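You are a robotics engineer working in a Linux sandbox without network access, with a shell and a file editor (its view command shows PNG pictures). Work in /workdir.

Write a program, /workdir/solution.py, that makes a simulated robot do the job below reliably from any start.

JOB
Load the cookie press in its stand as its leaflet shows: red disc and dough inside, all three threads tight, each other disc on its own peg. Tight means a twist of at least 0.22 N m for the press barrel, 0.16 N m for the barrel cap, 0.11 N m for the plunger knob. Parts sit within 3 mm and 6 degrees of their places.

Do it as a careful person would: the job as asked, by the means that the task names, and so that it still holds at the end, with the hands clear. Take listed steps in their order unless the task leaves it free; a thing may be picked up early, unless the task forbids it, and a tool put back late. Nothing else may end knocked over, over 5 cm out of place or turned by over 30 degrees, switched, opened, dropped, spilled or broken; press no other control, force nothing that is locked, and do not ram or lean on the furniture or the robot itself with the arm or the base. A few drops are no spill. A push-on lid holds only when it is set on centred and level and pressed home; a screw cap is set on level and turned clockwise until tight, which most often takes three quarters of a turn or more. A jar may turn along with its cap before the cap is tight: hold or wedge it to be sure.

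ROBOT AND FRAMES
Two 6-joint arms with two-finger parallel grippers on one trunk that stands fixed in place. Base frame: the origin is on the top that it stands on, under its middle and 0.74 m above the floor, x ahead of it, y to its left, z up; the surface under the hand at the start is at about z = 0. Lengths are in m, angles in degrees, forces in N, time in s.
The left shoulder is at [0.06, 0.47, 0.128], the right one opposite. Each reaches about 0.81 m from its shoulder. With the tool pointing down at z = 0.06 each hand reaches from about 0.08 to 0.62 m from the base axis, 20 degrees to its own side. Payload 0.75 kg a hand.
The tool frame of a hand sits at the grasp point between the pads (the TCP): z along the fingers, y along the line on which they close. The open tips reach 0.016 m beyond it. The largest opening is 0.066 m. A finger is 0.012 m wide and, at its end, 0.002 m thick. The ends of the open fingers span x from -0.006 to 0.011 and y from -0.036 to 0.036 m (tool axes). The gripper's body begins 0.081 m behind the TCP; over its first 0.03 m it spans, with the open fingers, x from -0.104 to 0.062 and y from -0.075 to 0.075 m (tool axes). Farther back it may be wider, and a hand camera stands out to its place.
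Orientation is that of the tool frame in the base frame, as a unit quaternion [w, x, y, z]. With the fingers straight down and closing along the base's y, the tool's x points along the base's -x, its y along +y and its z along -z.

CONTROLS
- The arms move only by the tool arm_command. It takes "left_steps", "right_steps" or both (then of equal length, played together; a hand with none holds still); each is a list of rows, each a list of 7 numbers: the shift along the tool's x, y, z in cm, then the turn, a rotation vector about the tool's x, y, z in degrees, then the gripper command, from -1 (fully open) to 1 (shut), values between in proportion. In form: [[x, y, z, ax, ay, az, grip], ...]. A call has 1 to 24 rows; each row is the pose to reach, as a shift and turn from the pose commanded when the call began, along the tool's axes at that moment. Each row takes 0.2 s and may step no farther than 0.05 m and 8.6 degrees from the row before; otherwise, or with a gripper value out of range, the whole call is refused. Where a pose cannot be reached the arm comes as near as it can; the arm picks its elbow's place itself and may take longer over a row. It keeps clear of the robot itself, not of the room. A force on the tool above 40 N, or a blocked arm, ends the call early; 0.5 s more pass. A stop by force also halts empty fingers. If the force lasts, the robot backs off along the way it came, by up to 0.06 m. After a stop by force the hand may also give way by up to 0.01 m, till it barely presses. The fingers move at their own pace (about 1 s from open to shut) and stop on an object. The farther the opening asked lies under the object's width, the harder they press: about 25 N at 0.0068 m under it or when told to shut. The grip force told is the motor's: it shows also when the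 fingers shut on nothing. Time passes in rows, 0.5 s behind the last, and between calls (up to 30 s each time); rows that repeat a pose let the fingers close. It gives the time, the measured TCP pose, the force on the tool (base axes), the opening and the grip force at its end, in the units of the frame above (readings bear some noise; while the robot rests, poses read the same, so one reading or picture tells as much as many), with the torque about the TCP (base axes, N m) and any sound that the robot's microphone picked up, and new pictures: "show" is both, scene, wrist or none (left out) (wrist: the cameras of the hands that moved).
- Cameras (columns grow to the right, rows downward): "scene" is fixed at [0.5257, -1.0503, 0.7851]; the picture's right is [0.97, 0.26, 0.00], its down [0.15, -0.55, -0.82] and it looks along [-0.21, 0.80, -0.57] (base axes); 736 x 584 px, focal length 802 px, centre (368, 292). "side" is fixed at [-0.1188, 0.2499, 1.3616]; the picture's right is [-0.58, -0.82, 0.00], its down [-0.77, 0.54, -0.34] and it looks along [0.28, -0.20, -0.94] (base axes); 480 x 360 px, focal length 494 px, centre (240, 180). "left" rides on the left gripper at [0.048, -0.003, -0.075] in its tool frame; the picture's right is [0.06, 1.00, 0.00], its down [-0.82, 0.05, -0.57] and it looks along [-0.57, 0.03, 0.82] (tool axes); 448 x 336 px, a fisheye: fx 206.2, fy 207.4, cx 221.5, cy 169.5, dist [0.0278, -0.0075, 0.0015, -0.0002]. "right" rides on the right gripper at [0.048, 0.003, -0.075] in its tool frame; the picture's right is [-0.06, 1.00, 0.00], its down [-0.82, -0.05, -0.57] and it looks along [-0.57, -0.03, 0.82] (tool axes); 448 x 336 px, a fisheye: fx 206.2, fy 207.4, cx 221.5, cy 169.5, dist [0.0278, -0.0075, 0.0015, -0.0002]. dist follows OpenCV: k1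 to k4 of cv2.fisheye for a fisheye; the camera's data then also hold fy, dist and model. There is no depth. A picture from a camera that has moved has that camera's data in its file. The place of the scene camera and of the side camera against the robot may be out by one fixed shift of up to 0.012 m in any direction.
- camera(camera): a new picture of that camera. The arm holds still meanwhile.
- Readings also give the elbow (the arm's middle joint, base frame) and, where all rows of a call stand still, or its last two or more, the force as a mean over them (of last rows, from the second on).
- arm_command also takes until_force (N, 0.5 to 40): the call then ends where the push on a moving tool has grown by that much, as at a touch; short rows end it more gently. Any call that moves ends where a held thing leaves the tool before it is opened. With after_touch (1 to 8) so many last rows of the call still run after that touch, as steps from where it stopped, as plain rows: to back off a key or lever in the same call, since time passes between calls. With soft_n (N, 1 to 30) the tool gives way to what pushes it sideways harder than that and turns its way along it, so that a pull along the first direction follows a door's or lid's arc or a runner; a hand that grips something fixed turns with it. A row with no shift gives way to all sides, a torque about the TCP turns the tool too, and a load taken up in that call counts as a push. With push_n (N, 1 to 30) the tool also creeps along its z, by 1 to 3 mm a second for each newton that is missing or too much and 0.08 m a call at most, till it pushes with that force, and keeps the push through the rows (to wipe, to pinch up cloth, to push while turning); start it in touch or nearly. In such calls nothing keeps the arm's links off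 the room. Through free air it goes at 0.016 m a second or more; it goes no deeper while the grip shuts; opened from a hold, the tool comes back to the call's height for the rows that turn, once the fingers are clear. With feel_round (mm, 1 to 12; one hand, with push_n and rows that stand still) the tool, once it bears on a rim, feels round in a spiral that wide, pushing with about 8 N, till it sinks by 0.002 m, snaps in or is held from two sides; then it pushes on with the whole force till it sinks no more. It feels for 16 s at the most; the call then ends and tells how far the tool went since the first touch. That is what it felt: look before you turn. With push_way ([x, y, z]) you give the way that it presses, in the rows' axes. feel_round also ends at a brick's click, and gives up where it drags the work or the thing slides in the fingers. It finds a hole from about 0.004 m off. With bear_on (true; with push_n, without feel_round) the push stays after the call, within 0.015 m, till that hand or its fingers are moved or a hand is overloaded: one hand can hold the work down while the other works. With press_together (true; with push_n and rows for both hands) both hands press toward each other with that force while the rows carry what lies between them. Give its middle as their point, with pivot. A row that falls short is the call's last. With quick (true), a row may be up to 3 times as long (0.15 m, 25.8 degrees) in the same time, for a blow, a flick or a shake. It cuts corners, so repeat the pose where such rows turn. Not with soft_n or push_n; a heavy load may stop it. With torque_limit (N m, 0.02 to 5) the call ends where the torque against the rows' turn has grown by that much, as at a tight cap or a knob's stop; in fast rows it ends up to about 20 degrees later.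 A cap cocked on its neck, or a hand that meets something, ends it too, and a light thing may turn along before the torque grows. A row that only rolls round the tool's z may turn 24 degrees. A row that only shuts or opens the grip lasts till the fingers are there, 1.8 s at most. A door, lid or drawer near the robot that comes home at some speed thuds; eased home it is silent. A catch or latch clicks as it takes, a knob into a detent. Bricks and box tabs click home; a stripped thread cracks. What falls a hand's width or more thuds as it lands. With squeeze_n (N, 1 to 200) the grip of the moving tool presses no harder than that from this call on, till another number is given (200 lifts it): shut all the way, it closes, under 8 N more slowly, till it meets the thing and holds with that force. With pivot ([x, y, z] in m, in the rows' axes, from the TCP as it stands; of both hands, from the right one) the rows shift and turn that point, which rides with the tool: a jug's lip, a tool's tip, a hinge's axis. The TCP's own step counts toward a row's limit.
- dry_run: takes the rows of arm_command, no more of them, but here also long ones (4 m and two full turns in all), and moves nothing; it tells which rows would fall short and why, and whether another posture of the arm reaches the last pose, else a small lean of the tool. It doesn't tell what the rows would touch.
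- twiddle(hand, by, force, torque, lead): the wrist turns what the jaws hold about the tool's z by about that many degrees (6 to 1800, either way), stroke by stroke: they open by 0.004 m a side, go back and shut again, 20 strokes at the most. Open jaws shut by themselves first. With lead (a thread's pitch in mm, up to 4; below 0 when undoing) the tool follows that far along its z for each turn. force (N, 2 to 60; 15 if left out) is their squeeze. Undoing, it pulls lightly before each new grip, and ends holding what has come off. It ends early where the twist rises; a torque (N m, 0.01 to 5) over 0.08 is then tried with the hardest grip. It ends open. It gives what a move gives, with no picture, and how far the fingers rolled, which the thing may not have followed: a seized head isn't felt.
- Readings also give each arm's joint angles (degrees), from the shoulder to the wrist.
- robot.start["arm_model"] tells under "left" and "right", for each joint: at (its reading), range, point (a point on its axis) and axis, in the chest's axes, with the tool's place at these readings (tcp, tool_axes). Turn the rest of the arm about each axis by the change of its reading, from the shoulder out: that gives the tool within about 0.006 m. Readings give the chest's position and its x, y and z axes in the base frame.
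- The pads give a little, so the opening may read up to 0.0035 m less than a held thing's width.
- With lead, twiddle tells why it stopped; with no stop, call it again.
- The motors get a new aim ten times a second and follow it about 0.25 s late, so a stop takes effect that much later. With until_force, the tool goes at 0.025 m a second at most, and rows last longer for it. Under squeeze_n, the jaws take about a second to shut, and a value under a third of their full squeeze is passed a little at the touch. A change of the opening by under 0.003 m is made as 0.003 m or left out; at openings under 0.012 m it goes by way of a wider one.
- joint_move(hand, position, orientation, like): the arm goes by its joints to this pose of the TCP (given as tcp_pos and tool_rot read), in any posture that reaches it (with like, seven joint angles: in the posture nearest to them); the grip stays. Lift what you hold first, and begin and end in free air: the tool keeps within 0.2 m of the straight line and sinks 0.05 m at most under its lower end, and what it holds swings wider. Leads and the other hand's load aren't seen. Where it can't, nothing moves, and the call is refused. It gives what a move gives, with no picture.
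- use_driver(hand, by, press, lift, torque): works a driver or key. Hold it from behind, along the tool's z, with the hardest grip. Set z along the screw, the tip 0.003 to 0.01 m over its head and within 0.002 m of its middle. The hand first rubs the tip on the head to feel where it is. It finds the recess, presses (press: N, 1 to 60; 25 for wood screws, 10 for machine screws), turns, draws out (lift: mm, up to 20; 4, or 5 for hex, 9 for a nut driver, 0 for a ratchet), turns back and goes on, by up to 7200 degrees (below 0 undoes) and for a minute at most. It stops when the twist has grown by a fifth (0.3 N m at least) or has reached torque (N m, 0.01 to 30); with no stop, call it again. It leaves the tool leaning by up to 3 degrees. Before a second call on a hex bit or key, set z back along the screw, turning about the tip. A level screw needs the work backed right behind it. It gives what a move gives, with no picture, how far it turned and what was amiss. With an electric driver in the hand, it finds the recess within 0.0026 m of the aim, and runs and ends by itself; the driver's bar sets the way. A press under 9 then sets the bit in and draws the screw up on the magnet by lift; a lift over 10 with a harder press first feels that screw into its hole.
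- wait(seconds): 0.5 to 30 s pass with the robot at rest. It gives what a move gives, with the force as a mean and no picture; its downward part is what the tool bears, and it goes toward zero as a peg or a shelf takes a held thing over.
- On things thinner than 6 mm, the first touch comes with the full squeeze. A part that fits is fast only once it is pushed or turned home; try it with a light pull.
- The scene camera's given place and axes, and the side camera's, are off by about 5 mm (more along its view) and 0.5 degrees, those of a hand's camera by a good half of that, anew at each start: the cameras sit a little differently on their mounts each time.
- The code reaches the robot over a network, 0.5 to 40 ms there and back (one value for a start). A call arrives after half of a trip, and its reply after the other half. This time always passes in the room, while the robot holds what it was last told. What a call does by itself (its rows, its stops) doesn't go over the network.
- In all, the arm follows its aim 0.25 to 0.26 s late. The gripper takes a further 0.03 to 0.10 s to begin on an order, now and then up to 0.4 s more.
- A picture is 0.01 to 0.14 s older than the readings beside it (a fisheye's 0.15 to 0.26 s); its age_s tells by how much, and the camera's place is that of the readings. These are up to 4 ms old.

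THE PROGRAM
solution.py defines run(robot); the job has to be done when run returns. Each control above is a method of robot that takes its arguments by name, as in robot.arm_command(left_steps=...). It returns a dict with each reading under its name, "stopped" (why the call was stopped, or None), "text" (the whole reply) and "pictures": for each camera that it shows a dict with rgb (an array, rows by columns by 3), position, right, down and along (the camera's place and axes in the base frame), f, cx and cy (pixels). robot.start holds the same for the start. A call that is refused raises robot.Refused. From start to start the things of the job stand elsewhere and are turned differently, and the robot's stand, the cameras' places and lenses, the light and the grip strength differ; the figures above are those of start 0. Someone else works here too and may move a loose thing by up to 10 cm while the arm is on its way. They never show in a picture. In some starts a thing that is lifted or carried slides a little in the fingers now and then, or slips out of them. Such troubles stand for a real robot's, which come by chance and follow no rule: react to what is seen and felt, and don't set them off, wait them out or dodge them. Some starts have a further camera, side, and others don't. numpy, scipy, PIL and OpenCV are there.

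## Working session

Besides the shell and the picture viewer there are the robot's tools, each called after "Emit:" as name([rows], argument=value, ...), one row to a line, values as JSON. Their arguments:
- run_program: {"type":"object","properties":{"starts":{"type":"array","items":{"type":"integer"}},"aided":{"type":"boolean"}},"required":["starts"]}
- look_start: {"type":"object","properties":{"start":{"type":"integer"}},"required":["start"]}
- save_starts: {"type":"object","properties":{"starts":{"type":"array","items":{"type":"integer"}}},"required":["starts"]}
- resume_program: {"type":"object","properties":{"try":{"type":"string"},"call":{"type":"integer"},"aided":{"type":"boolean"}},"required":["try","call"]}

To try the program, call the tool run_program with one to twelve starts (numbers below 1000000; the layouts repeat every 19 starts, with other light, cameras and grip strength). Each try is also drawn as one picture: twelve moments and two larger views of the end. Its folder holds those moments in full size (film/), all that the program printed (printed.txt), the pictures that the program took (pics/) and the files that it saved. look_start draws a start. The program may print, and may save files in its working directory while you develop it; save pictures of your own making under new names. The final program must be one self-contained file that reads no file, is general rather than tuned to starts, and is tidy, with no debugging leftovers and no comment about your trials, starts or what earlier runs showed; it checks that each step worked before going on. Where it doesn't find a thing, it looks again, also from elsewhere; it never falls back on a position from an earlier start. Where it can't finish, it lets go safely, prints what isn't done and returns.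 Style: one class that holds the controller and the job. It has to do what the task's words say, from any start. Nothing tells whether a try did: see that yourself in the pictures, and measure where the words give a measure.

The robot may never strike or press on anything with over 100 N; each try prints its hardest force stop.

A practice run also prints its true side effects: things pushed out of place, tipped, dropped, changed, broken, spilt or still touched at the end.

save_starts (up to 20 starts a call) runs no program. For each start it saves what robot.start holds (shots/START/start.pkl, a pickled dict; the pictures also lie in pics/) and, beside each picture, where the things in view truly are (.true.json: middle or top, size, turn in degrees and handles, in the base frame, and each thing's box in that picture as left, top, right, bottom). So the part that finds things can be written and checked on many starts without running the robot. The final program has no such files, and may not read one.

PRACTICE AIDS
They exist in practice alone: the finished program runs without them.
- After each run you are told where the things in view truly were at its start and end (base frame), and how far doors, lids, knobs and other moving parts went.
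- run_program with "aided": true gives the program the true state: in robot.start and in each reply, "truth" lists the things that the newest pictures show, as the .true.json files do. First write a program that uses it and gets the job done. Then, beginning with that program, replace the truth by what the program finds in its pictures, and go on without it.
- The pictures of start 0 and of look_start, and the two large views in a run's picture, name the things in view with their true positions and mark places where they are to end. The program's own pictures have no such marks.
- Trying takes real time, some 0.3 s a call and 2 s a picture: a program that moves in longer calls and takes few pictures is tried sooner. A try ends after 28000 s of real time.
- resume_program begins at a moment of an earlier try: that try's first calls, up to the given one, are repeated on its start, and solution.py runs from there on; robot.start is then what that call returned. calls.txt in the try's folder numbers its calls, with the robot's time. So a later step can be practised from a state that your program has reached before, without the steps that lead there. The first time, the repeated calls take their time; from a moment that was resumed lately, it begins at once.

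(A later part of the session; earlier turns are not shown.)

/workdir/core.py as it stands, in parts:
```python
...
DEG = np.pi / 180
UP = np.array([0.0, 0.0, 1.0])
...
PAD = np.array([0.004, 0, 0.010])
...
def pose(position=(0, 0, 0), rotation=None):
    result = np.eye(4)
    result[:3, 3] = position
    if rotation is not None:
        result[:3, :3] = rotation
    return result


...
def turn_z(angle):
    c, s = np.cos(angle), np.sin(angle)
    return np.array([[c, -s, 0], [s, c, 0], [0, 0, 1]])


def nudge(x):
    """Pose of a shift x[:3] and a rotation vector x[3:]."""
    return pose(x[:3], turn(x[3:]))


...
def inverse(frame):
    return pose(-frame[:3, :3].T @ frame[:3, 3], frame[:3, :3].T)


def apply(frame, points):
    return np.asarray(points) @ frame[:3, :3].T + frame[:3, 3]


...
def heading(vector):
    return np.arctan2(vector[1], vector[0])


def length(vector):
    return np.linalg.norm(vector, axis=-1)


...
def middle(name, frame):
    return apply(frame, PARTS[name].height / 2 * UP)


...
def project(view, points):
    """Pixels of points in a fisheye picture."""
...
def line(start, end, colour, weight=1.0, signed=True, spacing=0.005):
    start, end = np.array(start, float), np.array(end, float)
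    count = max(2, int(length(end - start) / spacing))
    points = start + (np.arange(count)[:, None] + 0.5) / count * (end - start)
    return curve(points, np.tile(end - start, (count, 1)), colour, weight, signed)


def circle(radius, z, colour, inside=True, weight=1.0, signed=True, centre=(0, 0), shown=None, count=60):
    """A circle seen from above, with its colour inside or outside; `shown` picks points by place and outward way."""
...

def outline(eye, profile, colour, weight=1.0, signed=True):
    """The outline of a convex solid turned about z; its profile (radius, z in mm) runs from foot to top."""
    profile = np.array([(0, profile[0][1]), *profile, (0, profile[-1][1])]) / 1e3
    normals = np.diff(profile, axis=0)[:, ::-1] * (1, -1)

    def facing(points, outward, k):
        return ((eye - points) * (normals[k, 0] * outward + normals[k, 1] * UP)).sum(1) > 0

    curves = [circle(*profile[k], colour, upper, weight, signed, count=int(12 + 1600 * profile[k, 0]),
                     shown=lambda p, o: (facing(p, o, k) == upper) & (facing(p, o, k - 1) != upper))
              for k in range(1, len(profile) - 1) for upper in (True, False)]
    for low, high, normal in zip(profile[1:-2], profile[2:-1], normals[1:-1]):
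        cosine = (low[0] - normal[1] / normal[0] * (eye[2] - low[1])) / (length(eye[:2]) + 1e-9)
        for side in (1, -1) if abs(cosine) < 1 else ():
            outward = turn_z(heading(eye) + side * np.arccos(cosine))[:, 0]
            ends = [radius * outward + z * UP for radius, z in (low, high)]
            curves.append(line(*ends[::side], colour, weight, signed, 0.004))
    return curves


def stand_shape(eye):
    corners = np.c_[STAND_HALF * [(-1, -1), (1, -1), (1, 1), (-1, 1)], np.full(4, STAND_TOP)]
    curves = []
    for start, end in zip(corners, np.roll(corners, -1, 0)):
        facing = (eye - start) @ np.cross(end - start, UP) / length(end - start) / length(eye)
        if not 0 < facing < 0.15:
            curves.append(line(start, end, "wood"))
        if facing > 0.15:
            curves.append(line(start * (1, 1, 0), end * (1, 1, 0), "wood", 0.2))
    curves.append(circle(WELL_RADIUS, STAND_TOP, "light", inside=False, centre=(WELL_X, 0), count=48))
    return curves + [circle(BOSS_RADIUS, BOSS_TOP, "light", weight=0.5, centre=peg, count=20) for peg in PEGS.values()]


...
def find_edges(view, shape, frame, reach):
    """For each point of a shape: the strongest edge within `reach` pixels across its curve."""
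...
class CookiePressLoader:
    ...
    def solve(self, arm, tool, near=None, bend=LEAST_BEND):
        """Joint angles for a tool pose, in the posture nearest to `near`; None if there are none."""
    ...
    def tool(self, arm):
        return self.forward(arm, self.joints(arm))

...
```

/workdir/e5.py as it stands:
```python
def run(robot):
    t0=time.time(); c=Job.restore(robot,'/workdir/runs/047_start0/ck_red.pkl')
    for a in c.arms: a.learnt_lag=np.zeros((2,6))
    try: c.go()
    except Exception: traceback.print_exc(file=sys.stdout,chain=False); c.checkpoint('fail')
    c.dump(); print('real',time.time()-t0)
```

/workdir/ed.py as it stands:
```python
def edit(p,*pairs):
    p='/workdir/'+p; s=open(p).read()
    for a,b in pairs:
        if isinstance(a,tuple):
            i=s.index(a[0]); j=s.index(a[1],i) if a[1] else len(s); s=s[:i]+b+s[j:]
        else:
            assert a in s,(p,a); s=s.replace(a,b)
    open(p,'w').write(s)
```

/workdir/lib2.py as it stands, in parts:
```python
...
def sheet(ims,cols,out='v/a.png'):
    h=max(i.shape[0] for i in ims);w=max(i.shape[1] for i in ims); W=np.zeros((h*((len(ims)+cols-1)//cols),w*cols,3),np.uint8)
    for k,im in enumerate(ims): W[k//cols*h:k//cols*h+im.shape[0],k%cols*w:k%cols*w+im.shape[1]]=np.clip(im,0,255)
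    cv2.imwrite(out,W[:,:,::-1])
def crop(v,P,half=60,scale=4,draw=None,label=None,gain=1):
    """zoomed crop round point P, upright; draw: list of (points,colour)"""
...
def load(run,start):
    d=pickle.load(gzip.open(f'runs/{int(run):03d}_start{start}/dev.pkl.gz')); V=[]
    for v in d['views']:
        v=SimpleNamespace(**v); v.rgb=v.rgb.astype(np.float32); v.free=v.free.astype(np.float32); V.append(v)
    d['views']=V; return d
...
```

View /workdir/v/a.png

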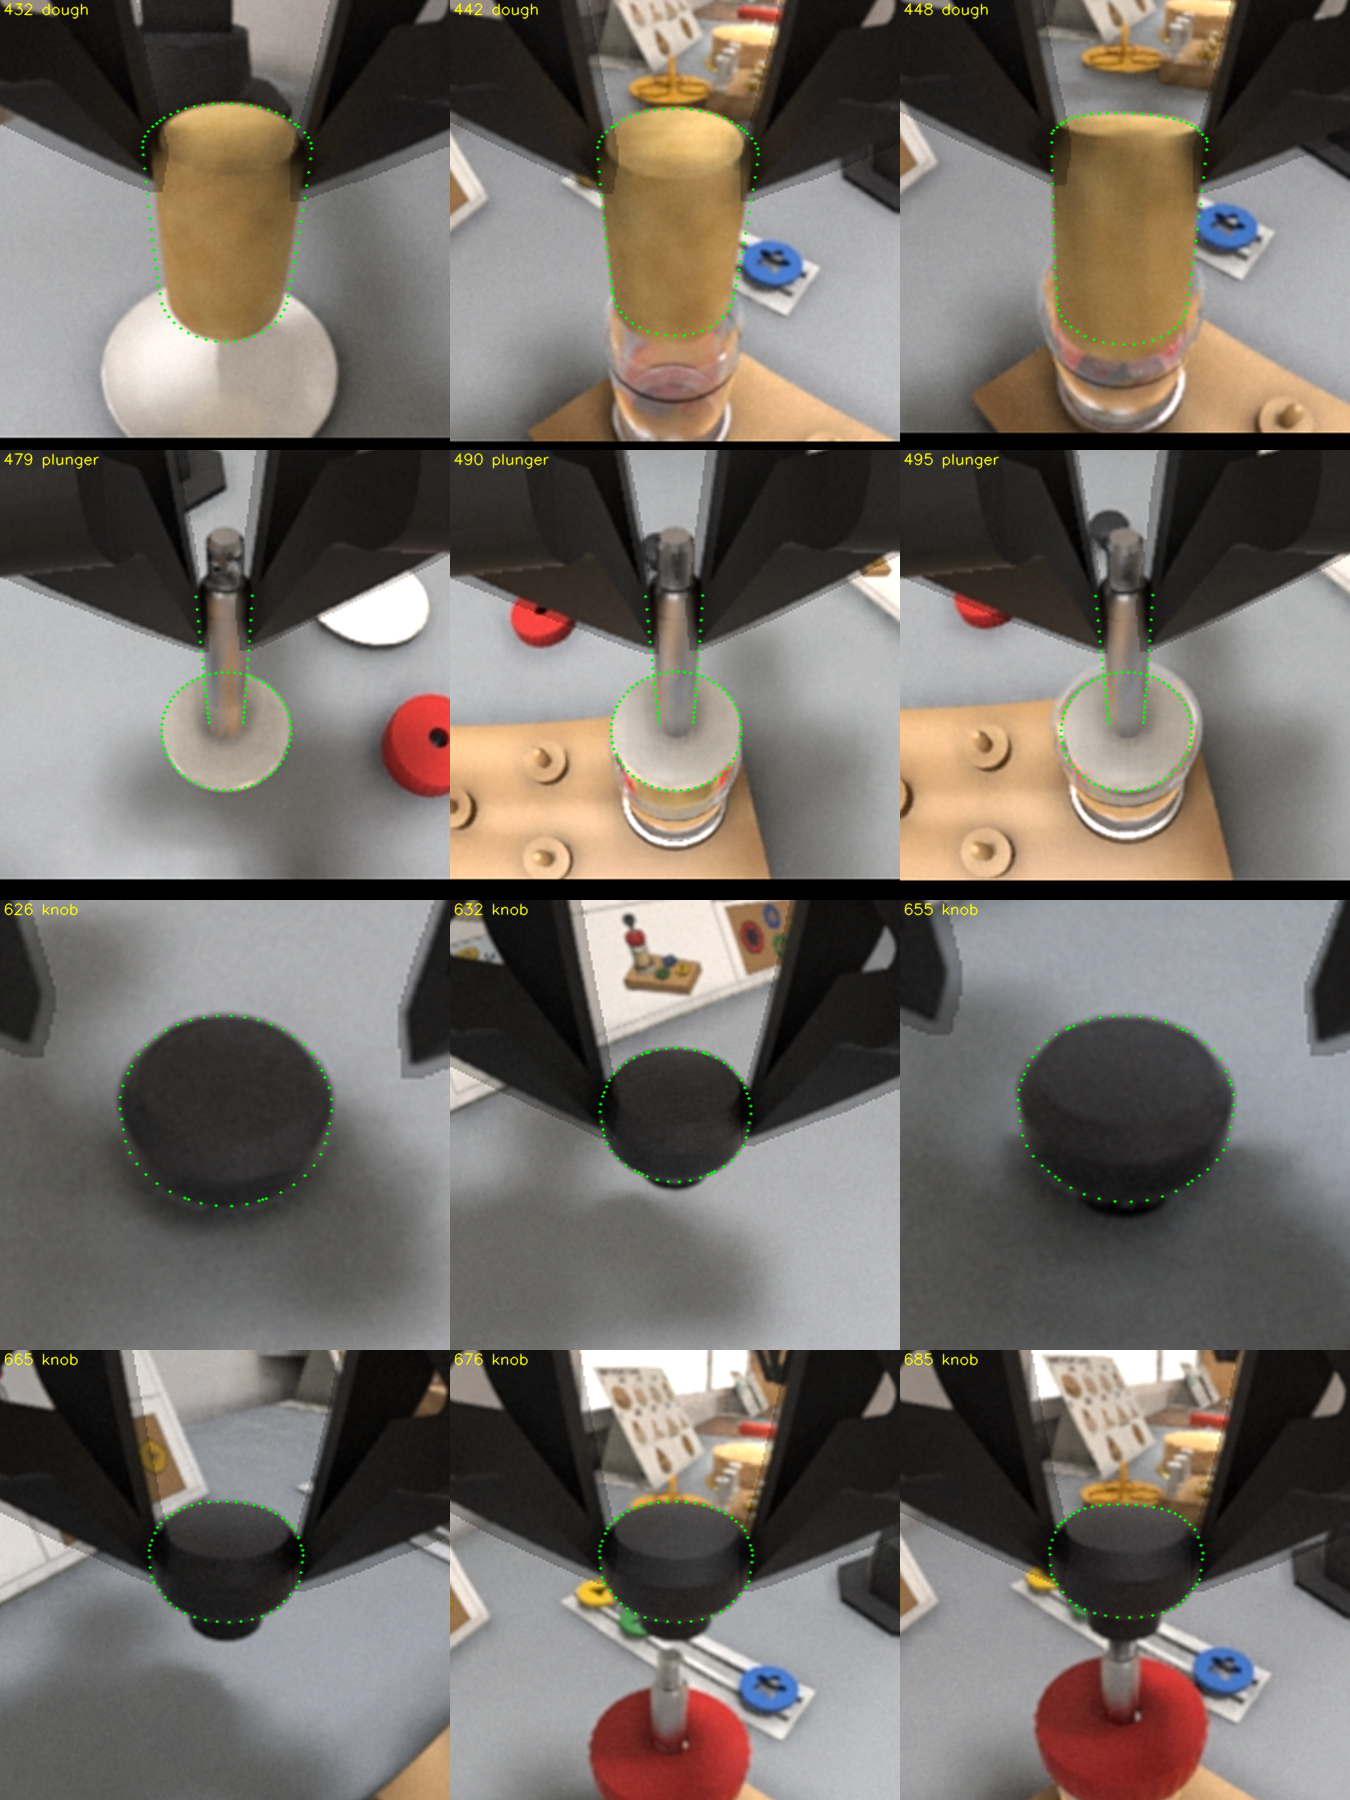

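```bash
cd /workdir && python3 - <<'E'
from ed import edit
edit('src/b_vision.py',(('def outline(','def stand_shape'),'''def outline(eye, profile, colour, weight=1.0, signed=True):
    """The outline of a solid turned about z; its profile (radius, z in mm) runs from foot to top."""
    profile = np.array([(0, profile[0][1]), *profile, (0, profile[-1][1])]) / 1e3
    normals = np.diff(profile, axis=0)[:, ::-1] * (1, -1)

    def facing(points, outward, k):
        return ((eye - points) * (normals[k, 0] * outward + normals[k, 1] * UP)).sum(1) > 0

    curves = [circle(*profile[k], colour, upper, weight, signed, count=int(16 + 1600 * profile[k, 0]),
                     shown=lambda p, o: (facing(p, o, k) == upper) & (facing(p, o, k - 1) != upper))
              for k in range(1, len(profile) - 1) for upper in (True, False)]
    for low, high, normal in zip(profile[1:-2], profile[2:-1], normals[1:-1]):
        cosine = (low[0] - normal[1] / normal[0] * (eye[2] - low[1])) / (length(eye[:2]) + 1e-9)
        for side in (1, -1) if abs(cosine) < 1 else ():
            outward = turn_z(heading(eye) + side * np.arccos(cosine))[:, 0]
            ends = [radius * outward + z * UP for radius, z in (low, high)]
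            curves.append(line(*ends[::side], colour, weight, signed, 0.004))
    for each in curves:
        rays = (eye - each.points)[:, None]
        crossings = each.points[:, None] + rays * ((profile[:, 1] - each.points[:, 2:]) / (rays[..., 2] + 1e-9))[..., None]
        bare = (length(crossings[..., :2]) > profile[:, 0] - 1e-4).all(1)
        each.points, each.tangents = each.points[bare], each.tangents[bare]
    return curves


'''))
E
python3 build.py x2.py e5.py
cat > t27.py <<'E'
from lib2 import *
import core
def joint(views,make,p0,sp,frames,doubts,pivots,iters=(6,4,3,2.5,2.5,2.5)):
    """fit shape parameters p and per-view poses"""
    p=np.array(p0,float); frames=list(frames); X=[np.zeros(6) for _ in views]
    loc=[inverse(a)@b for a,b in zip(pivots,frames)]
    for reach in iters:
        data=[]
        for v,x,pv,l in zip(views,X,pivots,loc):
            F=pv@nudge(x)@l; eye=apply(inverse(F),v.pose[:3,3])
            pts,pix,acr,vis,st=find_edges(v,make(p),F,reach)
            # sensitivities to p via nearest points
            S=[]
            base=project(v,apply(F,pts))
            for k in range(len(p)):
                q=p.copy(); q[k]+=0.05
                P2=np.vstack([c.points for c in make(q)(eye) if len(c.points)])
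                b2=project(v,apply(F,P2)); d=length(base[:,None]-b2[None]); j=d.argmin(1)
                s=((b2[j]-base)*acr).sum(1)/0.05; s[d.min(1)>0.6]=0; S.append(s)
            miss=((base-pix)*acr).sum(1)
            J=np.stack([(((project(v,apply(pv@nudge(x+1e-5*e)@l,pts))-pix)*acr).sum(1)-miss)/1e-5 for e in np.eye(6)],1)
            data.append((miss,np.array(S).T,J,vis*st))
        n=len(p)+6*len(views); step=np.zeros(n)
        for scale in reach*np.array([.8,.5,.3,.2,.2]):
            A=np.zeros((n,n)); b=np.zeros(n)
            for i,(miss,S,J,w) in enumerate(data):
                M=np.zeros((len(miss),n)); M[:,:len(p)]=S; M[:,len(p)+6*i:len(p)+6*i+6]=J
                ww=w/(1+((miss+M@step)/scale)**2)/0.4**2
                A+=M.T@(M*ww[:,None]); b+=M.T@(ww*miss)
            pr=np.r_[1/np.array(sp)**2,np.concatenate([1/np.array(d)**2 for d in doubts])]
            step=-np.linalg.solve(A+np.diag(pr),b+pr*np.r_[p-p0,np.concatenate(X)])
        p=p+step[:len(p)]; X=[x+step[len(p)+6*i:len(p)+6*i+6] for i,x in enumerate(X)]
    print('p',p.round(2),'+-',np.sqrt(np.diag(np.linalg.inv(A+np.diag(pr))))[:len(p)].round(2))
    for v,x,(miss,S,J,w) in zip(views,X,data): print(' ',v.n,(x[:3]*1e3).round(1),(x[3:]/DEG).round(1),'rms',np.sqrt((w*miss**2).sum()/w.sum()).round(2),'n',w.sum().round())
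    return p,[pv@nudge(x)@l for pv,x,l in zip(pivots,X,loc)]
def setup(V,name,table,held):
    views=[V[n] for n in table+held]; frames=[];doubts=[];piv=[]
    for n in table:
        F=V[n].seen; frames.append(F); doubts.append((.003,.003,.0004,1e-4,1e-4,1e-4)); piv.append(pose(middle(name,F)))
    for n in held:
        v=V[n]; frames.append(v.tool@v.grasp); doubts.append((.001,.0007,.001,.01,.05,.01)); piv.append(v.tool@pose(PAD))
    return views,frames,doubts,piv
def draw(views,frames,make,p,name,half=50):
    return [crop(v,middle(name,F),half,225/half,draw=[(apply(F,c.points),(0,255,0)) for c in make(p)(apply(inverse(F),v.pose[:3,3])) if len(c.points)],label=v.n,gain=1.6) for v,F in zip(views,frames)]
if __name__=='__main__':
    V={v.n:v for v in load(50,0)['views']}
    make=lambda p:(lambda eye:outline(eye,[(p[0],0),(p[0]+.01,p[1]),(p[2],p[3]),(p[4],p[5]),(p[4]+.01,p[6]),(p[7],p[8])],'dark'))
    views,frames,doubts,piv=setup(V,'knob',[623,626,652,655],[632,665,676])
    p,F=joint(views,make,[10,9,16,12,19.6,18,25,15,31],[2,2,2,2,1,2,2,2,.5],frames,doubts,piv)
    sheet(draw(views,F,make,p,'knob')[1:],3)
E
python3 t27.py
```

```text
p [10.36  9.   18.27 14.13 19.77 23.93 23.92 15.63 29.48] +- [0.1  2.   0.1  0.24 0.06 0.64 0.17 0.08 0.13]
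  623 [ 0.5 -0.4 -0.3] [ 0.  0. -0.] rms 0.49 n 52.0
  626 [ 0.6 -0.5  0.3] [-0. -0.  0.] rms 0.32 n 53.0
  652 [ 0.6 -1.  -0.3] [ 0. -0.  0.] rms 0.26 n 54.0
  655 [ 0.3 -0.4  0.2] [ 0.  0. -0.] rms 0.37 n 58.0
  632 [ 0.5  0.6 -1.4] [ 0.1 -0.1 -0. ] rms 0.18 n 41.0
  665 [-0.3  0.6 -0.4] [ 0.1 -0.3 -0.1] rms 0.48 n 44.0
  676 [-1.3 -0.5  0.7] [ 0.4 -3.2 -0.2] rms 0.42 n 44.0
```

View /workdir/v/a.png

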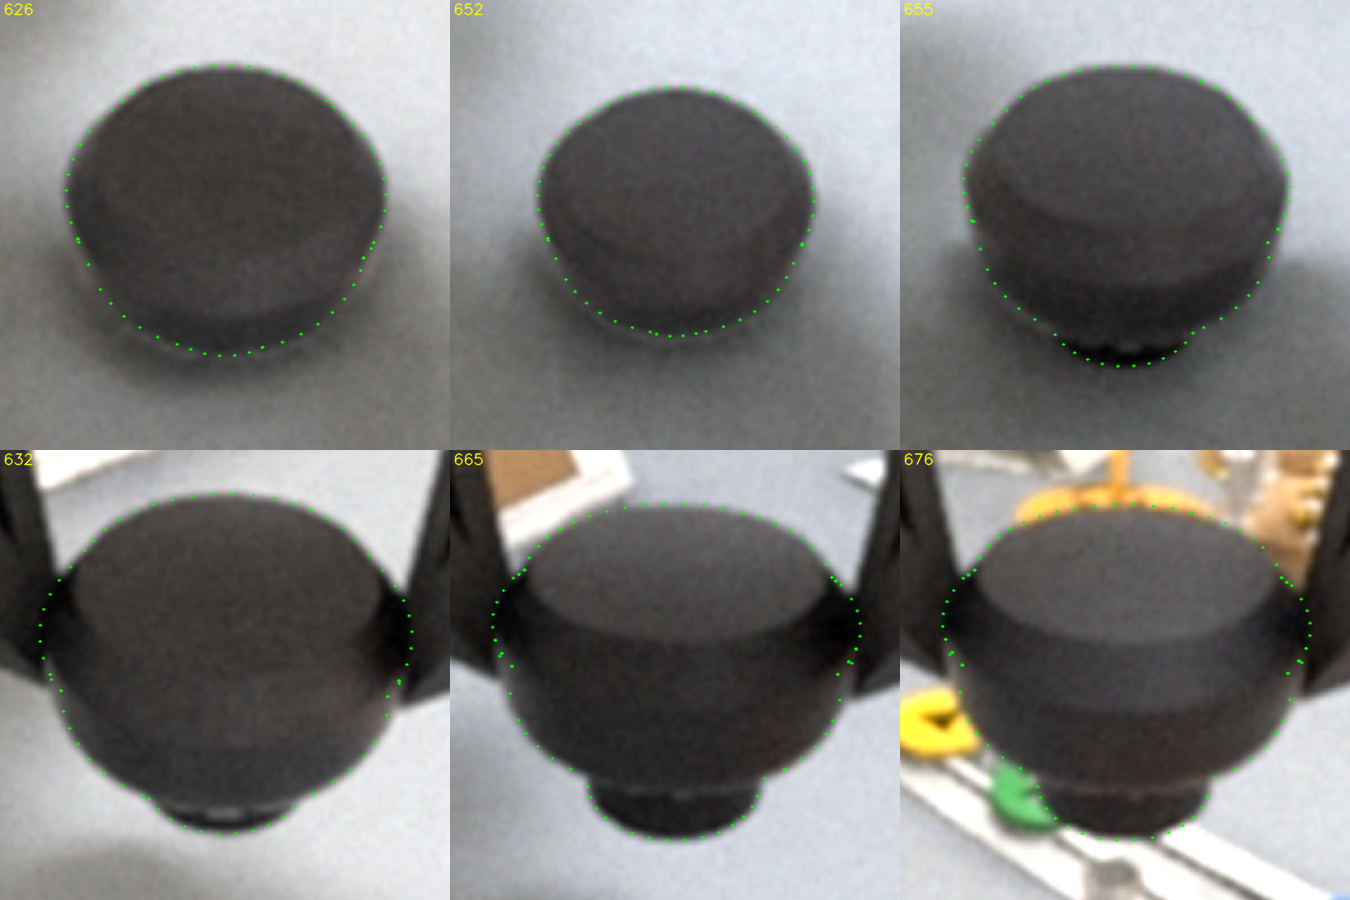

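```bash
cd /workdir && cat > t28.py <<'E'
from t27 import *
V={v.n:v for v in load(50,0)['views']}
make=lambda p:(lambda eye:outline(eye,[(p[0],0),(p[1],p[2]),(p[3],p[4]),(p[5],p[6])],'wood'))
views,frames,doubts,piv=setup(V,'dough',[423,426],[432,442])
frames[3]=views[3].tool@V[432].grasp
p,F=joint(views,make,[18,20,3,20.01,57,18,60],[2,1,2,1,2,2,1],frames,doubts,piv)
ims=draw(views,F,make,p,'dough',75)[1:]
make=lambda p:(lambda eye:[circle(p[0]/1e3,p[1]/1e3,'light')]+outline(eye,[(p[2],8),(p[2]+.01,p[3]),(p[4],p[3]+.1),(p[4]+.01,p[5])],'light',1,False))
views,frames,doubts,piv=setup(V,'plunger',[464,467],[479,490])
frames[3]=views[3].tool@V[479].grasp
p,F=joint(views,make,[22.7,8,5,80,4,90],[1,1,1,2,1,1],frames,doubts,piv)
ims+=draw(views,F,make,p,'plunger',75)[1:]
sheet(ims,3)
t=V[479].truth
for n in ('press plunger','chilled dough log','plunger knob'): print(t[n])
E
python3 t28.py
```

```text
p [18.32 19.82  5.08 20.63 58.69 16.11 63.53] +- [0.2  0.09 0.54 0.08 0.21 0.21 0.25]
  423 [ 1.  -1.9  1.1] [-0.  0. -0.] rms 0.55 n 75.0
  426 [ 1.8 -2.8  0.5] [ 0. -0. -0.] rms 0.77 n 70.0
  432 [-1.  -0.3  4. ] [-0.1  3.1  0.1] rms 0.49 n 61.0
  442 [0.2 0.5 3.9] [-0.  3.  0.] rms 0.57 n 51.0
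p [23.05  6.76  5.76 75.94  3.44 88.09] +- [0.06 0.29 0.04 0.28 0.07 0.26]
  464 [ 0.1  0.5 -0.3] [ 0.  0. -0.] rms 0.34 n 109.0
  467 [ 0.   0.6 -0.4] [ 0. -0. -0.] rms 0.49 n 117.0
  479 [ 0.3 -0.5 -2. ] [ 0.  -0.1 -0. ] rms 0.84 n 81.0
  490 [ 0.2 -0.5 -2.3] [-0.1 -0.4  0. ] rms 0.72 n 81.0
{'name': 'press plunger', 'centre': [0.138, 0.116, 0.12], 'size': [0.046, 0.046, 0.09], 'yaw': 68.0, 'tilt': 0, 'foot_top_z': [0.075, 0.165]}
{'name': 'chilled dough log', 'centre': [0.27, -0.082, 0.061], 'size': [0.043, 0.043, 0.06], 'yaw': 92.0, 'tilt': 0, 'foot_top_z': [0.031, 0.091]}
{'name': 'plunger knob', 'centre': [0.39, 0.127, 0.016], 'size': [0.04, 0.04, 0.031], 'yaw': -73.0, 'tilt': 0, 'foot_top_z': [0.0, 0.031]}
```

View /workdir/v/a.png

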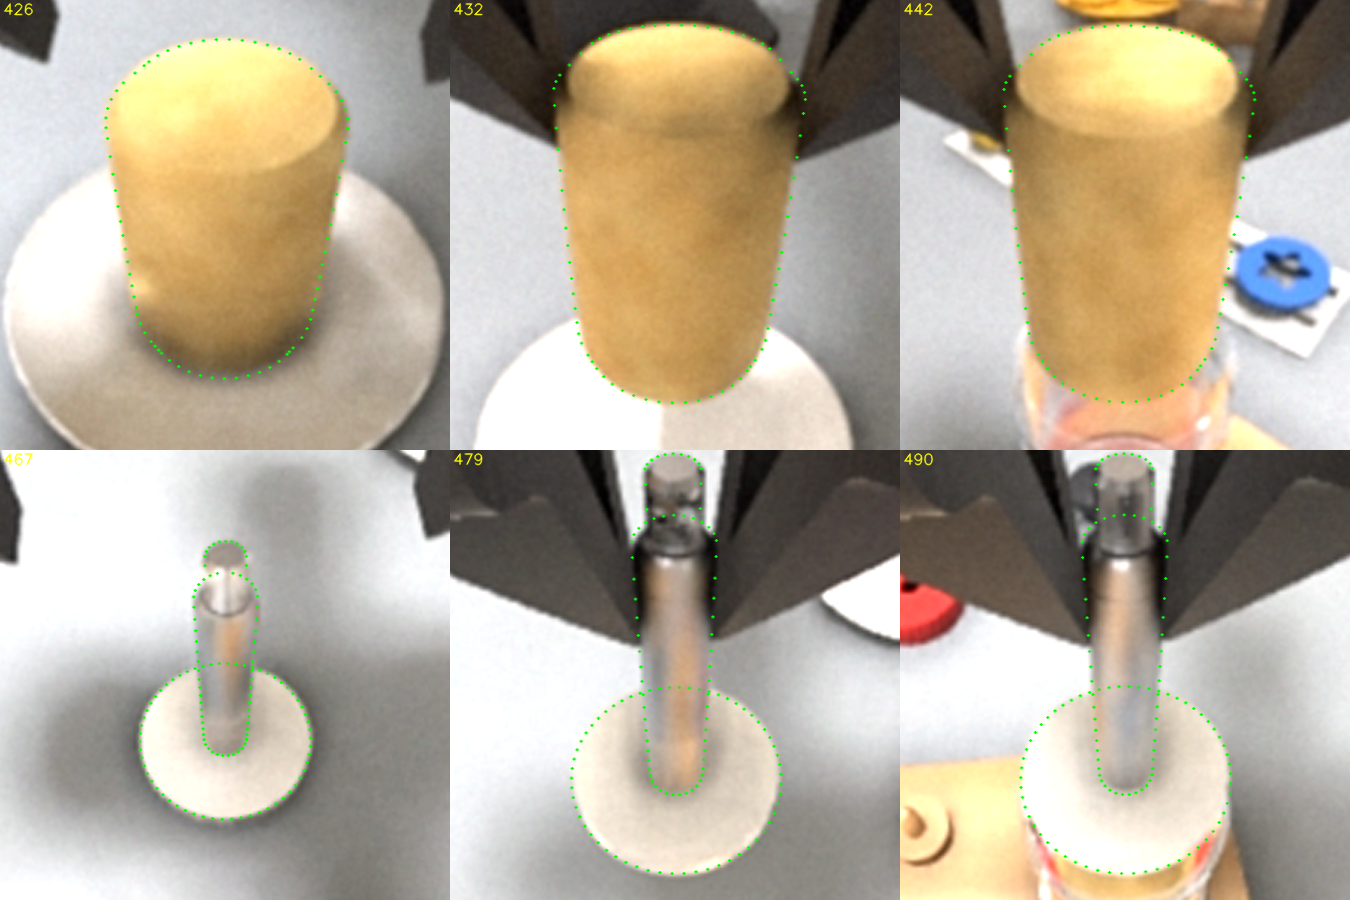

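```bash
cd /workdir && cat > t29.py <<'E'
from t27 import *
V={v.n:v for v in load(50,0)['views']}
ims=[]
for n,F in ((423,V[423].seen),(426,V[426].seen),(432,V[432].seen),(442,V[442].tool@V[432].grasp)):
    v=V[n]; sh=lambda eye:outline(eye,[(19,0),(21.3,2),(21.3,58),(19,60)],'wood')
    pts,pix,acr,vis,st=find_edges(v,sh,F,6)
    P=apply(F,pts); miss=((project(v,P)-pix)*acr).sum(1)*length(P-v.pose[:3,3])/206*1e3
    loc=apply(inverse(v.tool),P)
    side=(pts[:,2]>.004)&(pts[:,2]<.056)&(vis*st>.3)
    print(n,'+y',miss[side&(loc[:,1]>0)].round(1),'\n    -y',miss[side&(loc[:,1]<0)].round(1),'\n    bottom',miss[(pts[:,2]<.004)&(vis*st>.3)].round(1),'\n    top',miss[(pts[:,2]>.056)&(vis*st>.3)].round(1), v.gap)
E
python3 t29.py
```

```text
423 +y [-0.1 -0.2  0.   0.1  0.   0.2  0.1  0.2  0.   0.3  0.2  0.3  0.2] 
    -y [-0.  -0.1 -0.1  0.1  0.   0.2  0.3  0.3  0.4  0.3  0.2  0.3] 
    bottom [1.1 0.6 0.5 0.3 0.3 0.6 0.7 0.6 1.  0.7 1.1 1.5 0.9 0.9 1.  2.  1.5 2.3 1.7 2.9 2.1] 
    top [0.4 0.5 0.7 0.7 0.8 0.8 0.7 0.6 0.7 0.6 0.4 0.4 0.3 0.3 0.4 0.3 0.3 0.3 0.4 0.5 0.6 0.5 0.6 0.6 0.5 0.4 0.3 0.1 0. ] 0.0655
426 +y [-0.1 -0.2 -0.   0.  -0.   0.2  0.   0.1  0.2 -0.  -0.2 -0.1 -0.2] 
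    -y [-0.2 -0.1 -0.1 -0.2 -0.  -0.1  0.   0.1  0.3  0.  -0.  -0.1] 
    bottom [0.2 0.2 0.1 0.5 0.6 0.4 0.8 0.6 0.5 0.5 0.6 0.7 0.7 0.6 0.6 0.7 0.8 3.4] 
    top [ 0.2  0.4  0.6  0.8  0.8  0.7  0.6  0.3  0.4  0.6  0.6  0.5  0.3  0.2  0.   0.1  0.   0.1  0.   0.2  0.  -0.  -0.   0.   0.   0.   0.1  0.1  0.1  0.1  0.1  0.1] 0.0655
432 +y [2.3 2.2 2.2 2.4 2.2 2.3 2.2 2.3 2.4 2.4 2.5] 
    -y [1.6 1.7 1.6 1.5 1.6 1.5 1.5 1.6 1.4] 
    bottom [1.6 1.8 1.8 2.5 2.3 2.1 1.9 1.7 1.3 1.  0.7 0.6 0.5 0.4 0.2 0.4 0.6 0.7 0.9 1.2 1.5] 
    top [ 0.9  0.6  0.3  0.2  0.1 -0.2 -0.3 -0.4 -0.3 -0.2 -0.2 -0.1  0.1  0.3  0.5  0.6  1.   1.3  1.2] 0.0385
442 +y [0.8 0.8 1.  0.8 0.7 0.9 0.9 0.8 0.9 0.8] 
    -y [ 2.4  2.4  2.2  0.3  0.7 -1.1  2.4  2.5  2.4] 
    bottom [ 1.7  2.   2.3  0.9  0.8 -2.7 -0.4 -0.7 -0.7  0.8  1.   1.3] 
    top [2.  1.7 1.6 1.2 1.  0.8 0.8 0.7 1.  1.1 1.1 1.  0.8 0.6 0.8 1.  1.1 1.2 2.3] 0.0385
```

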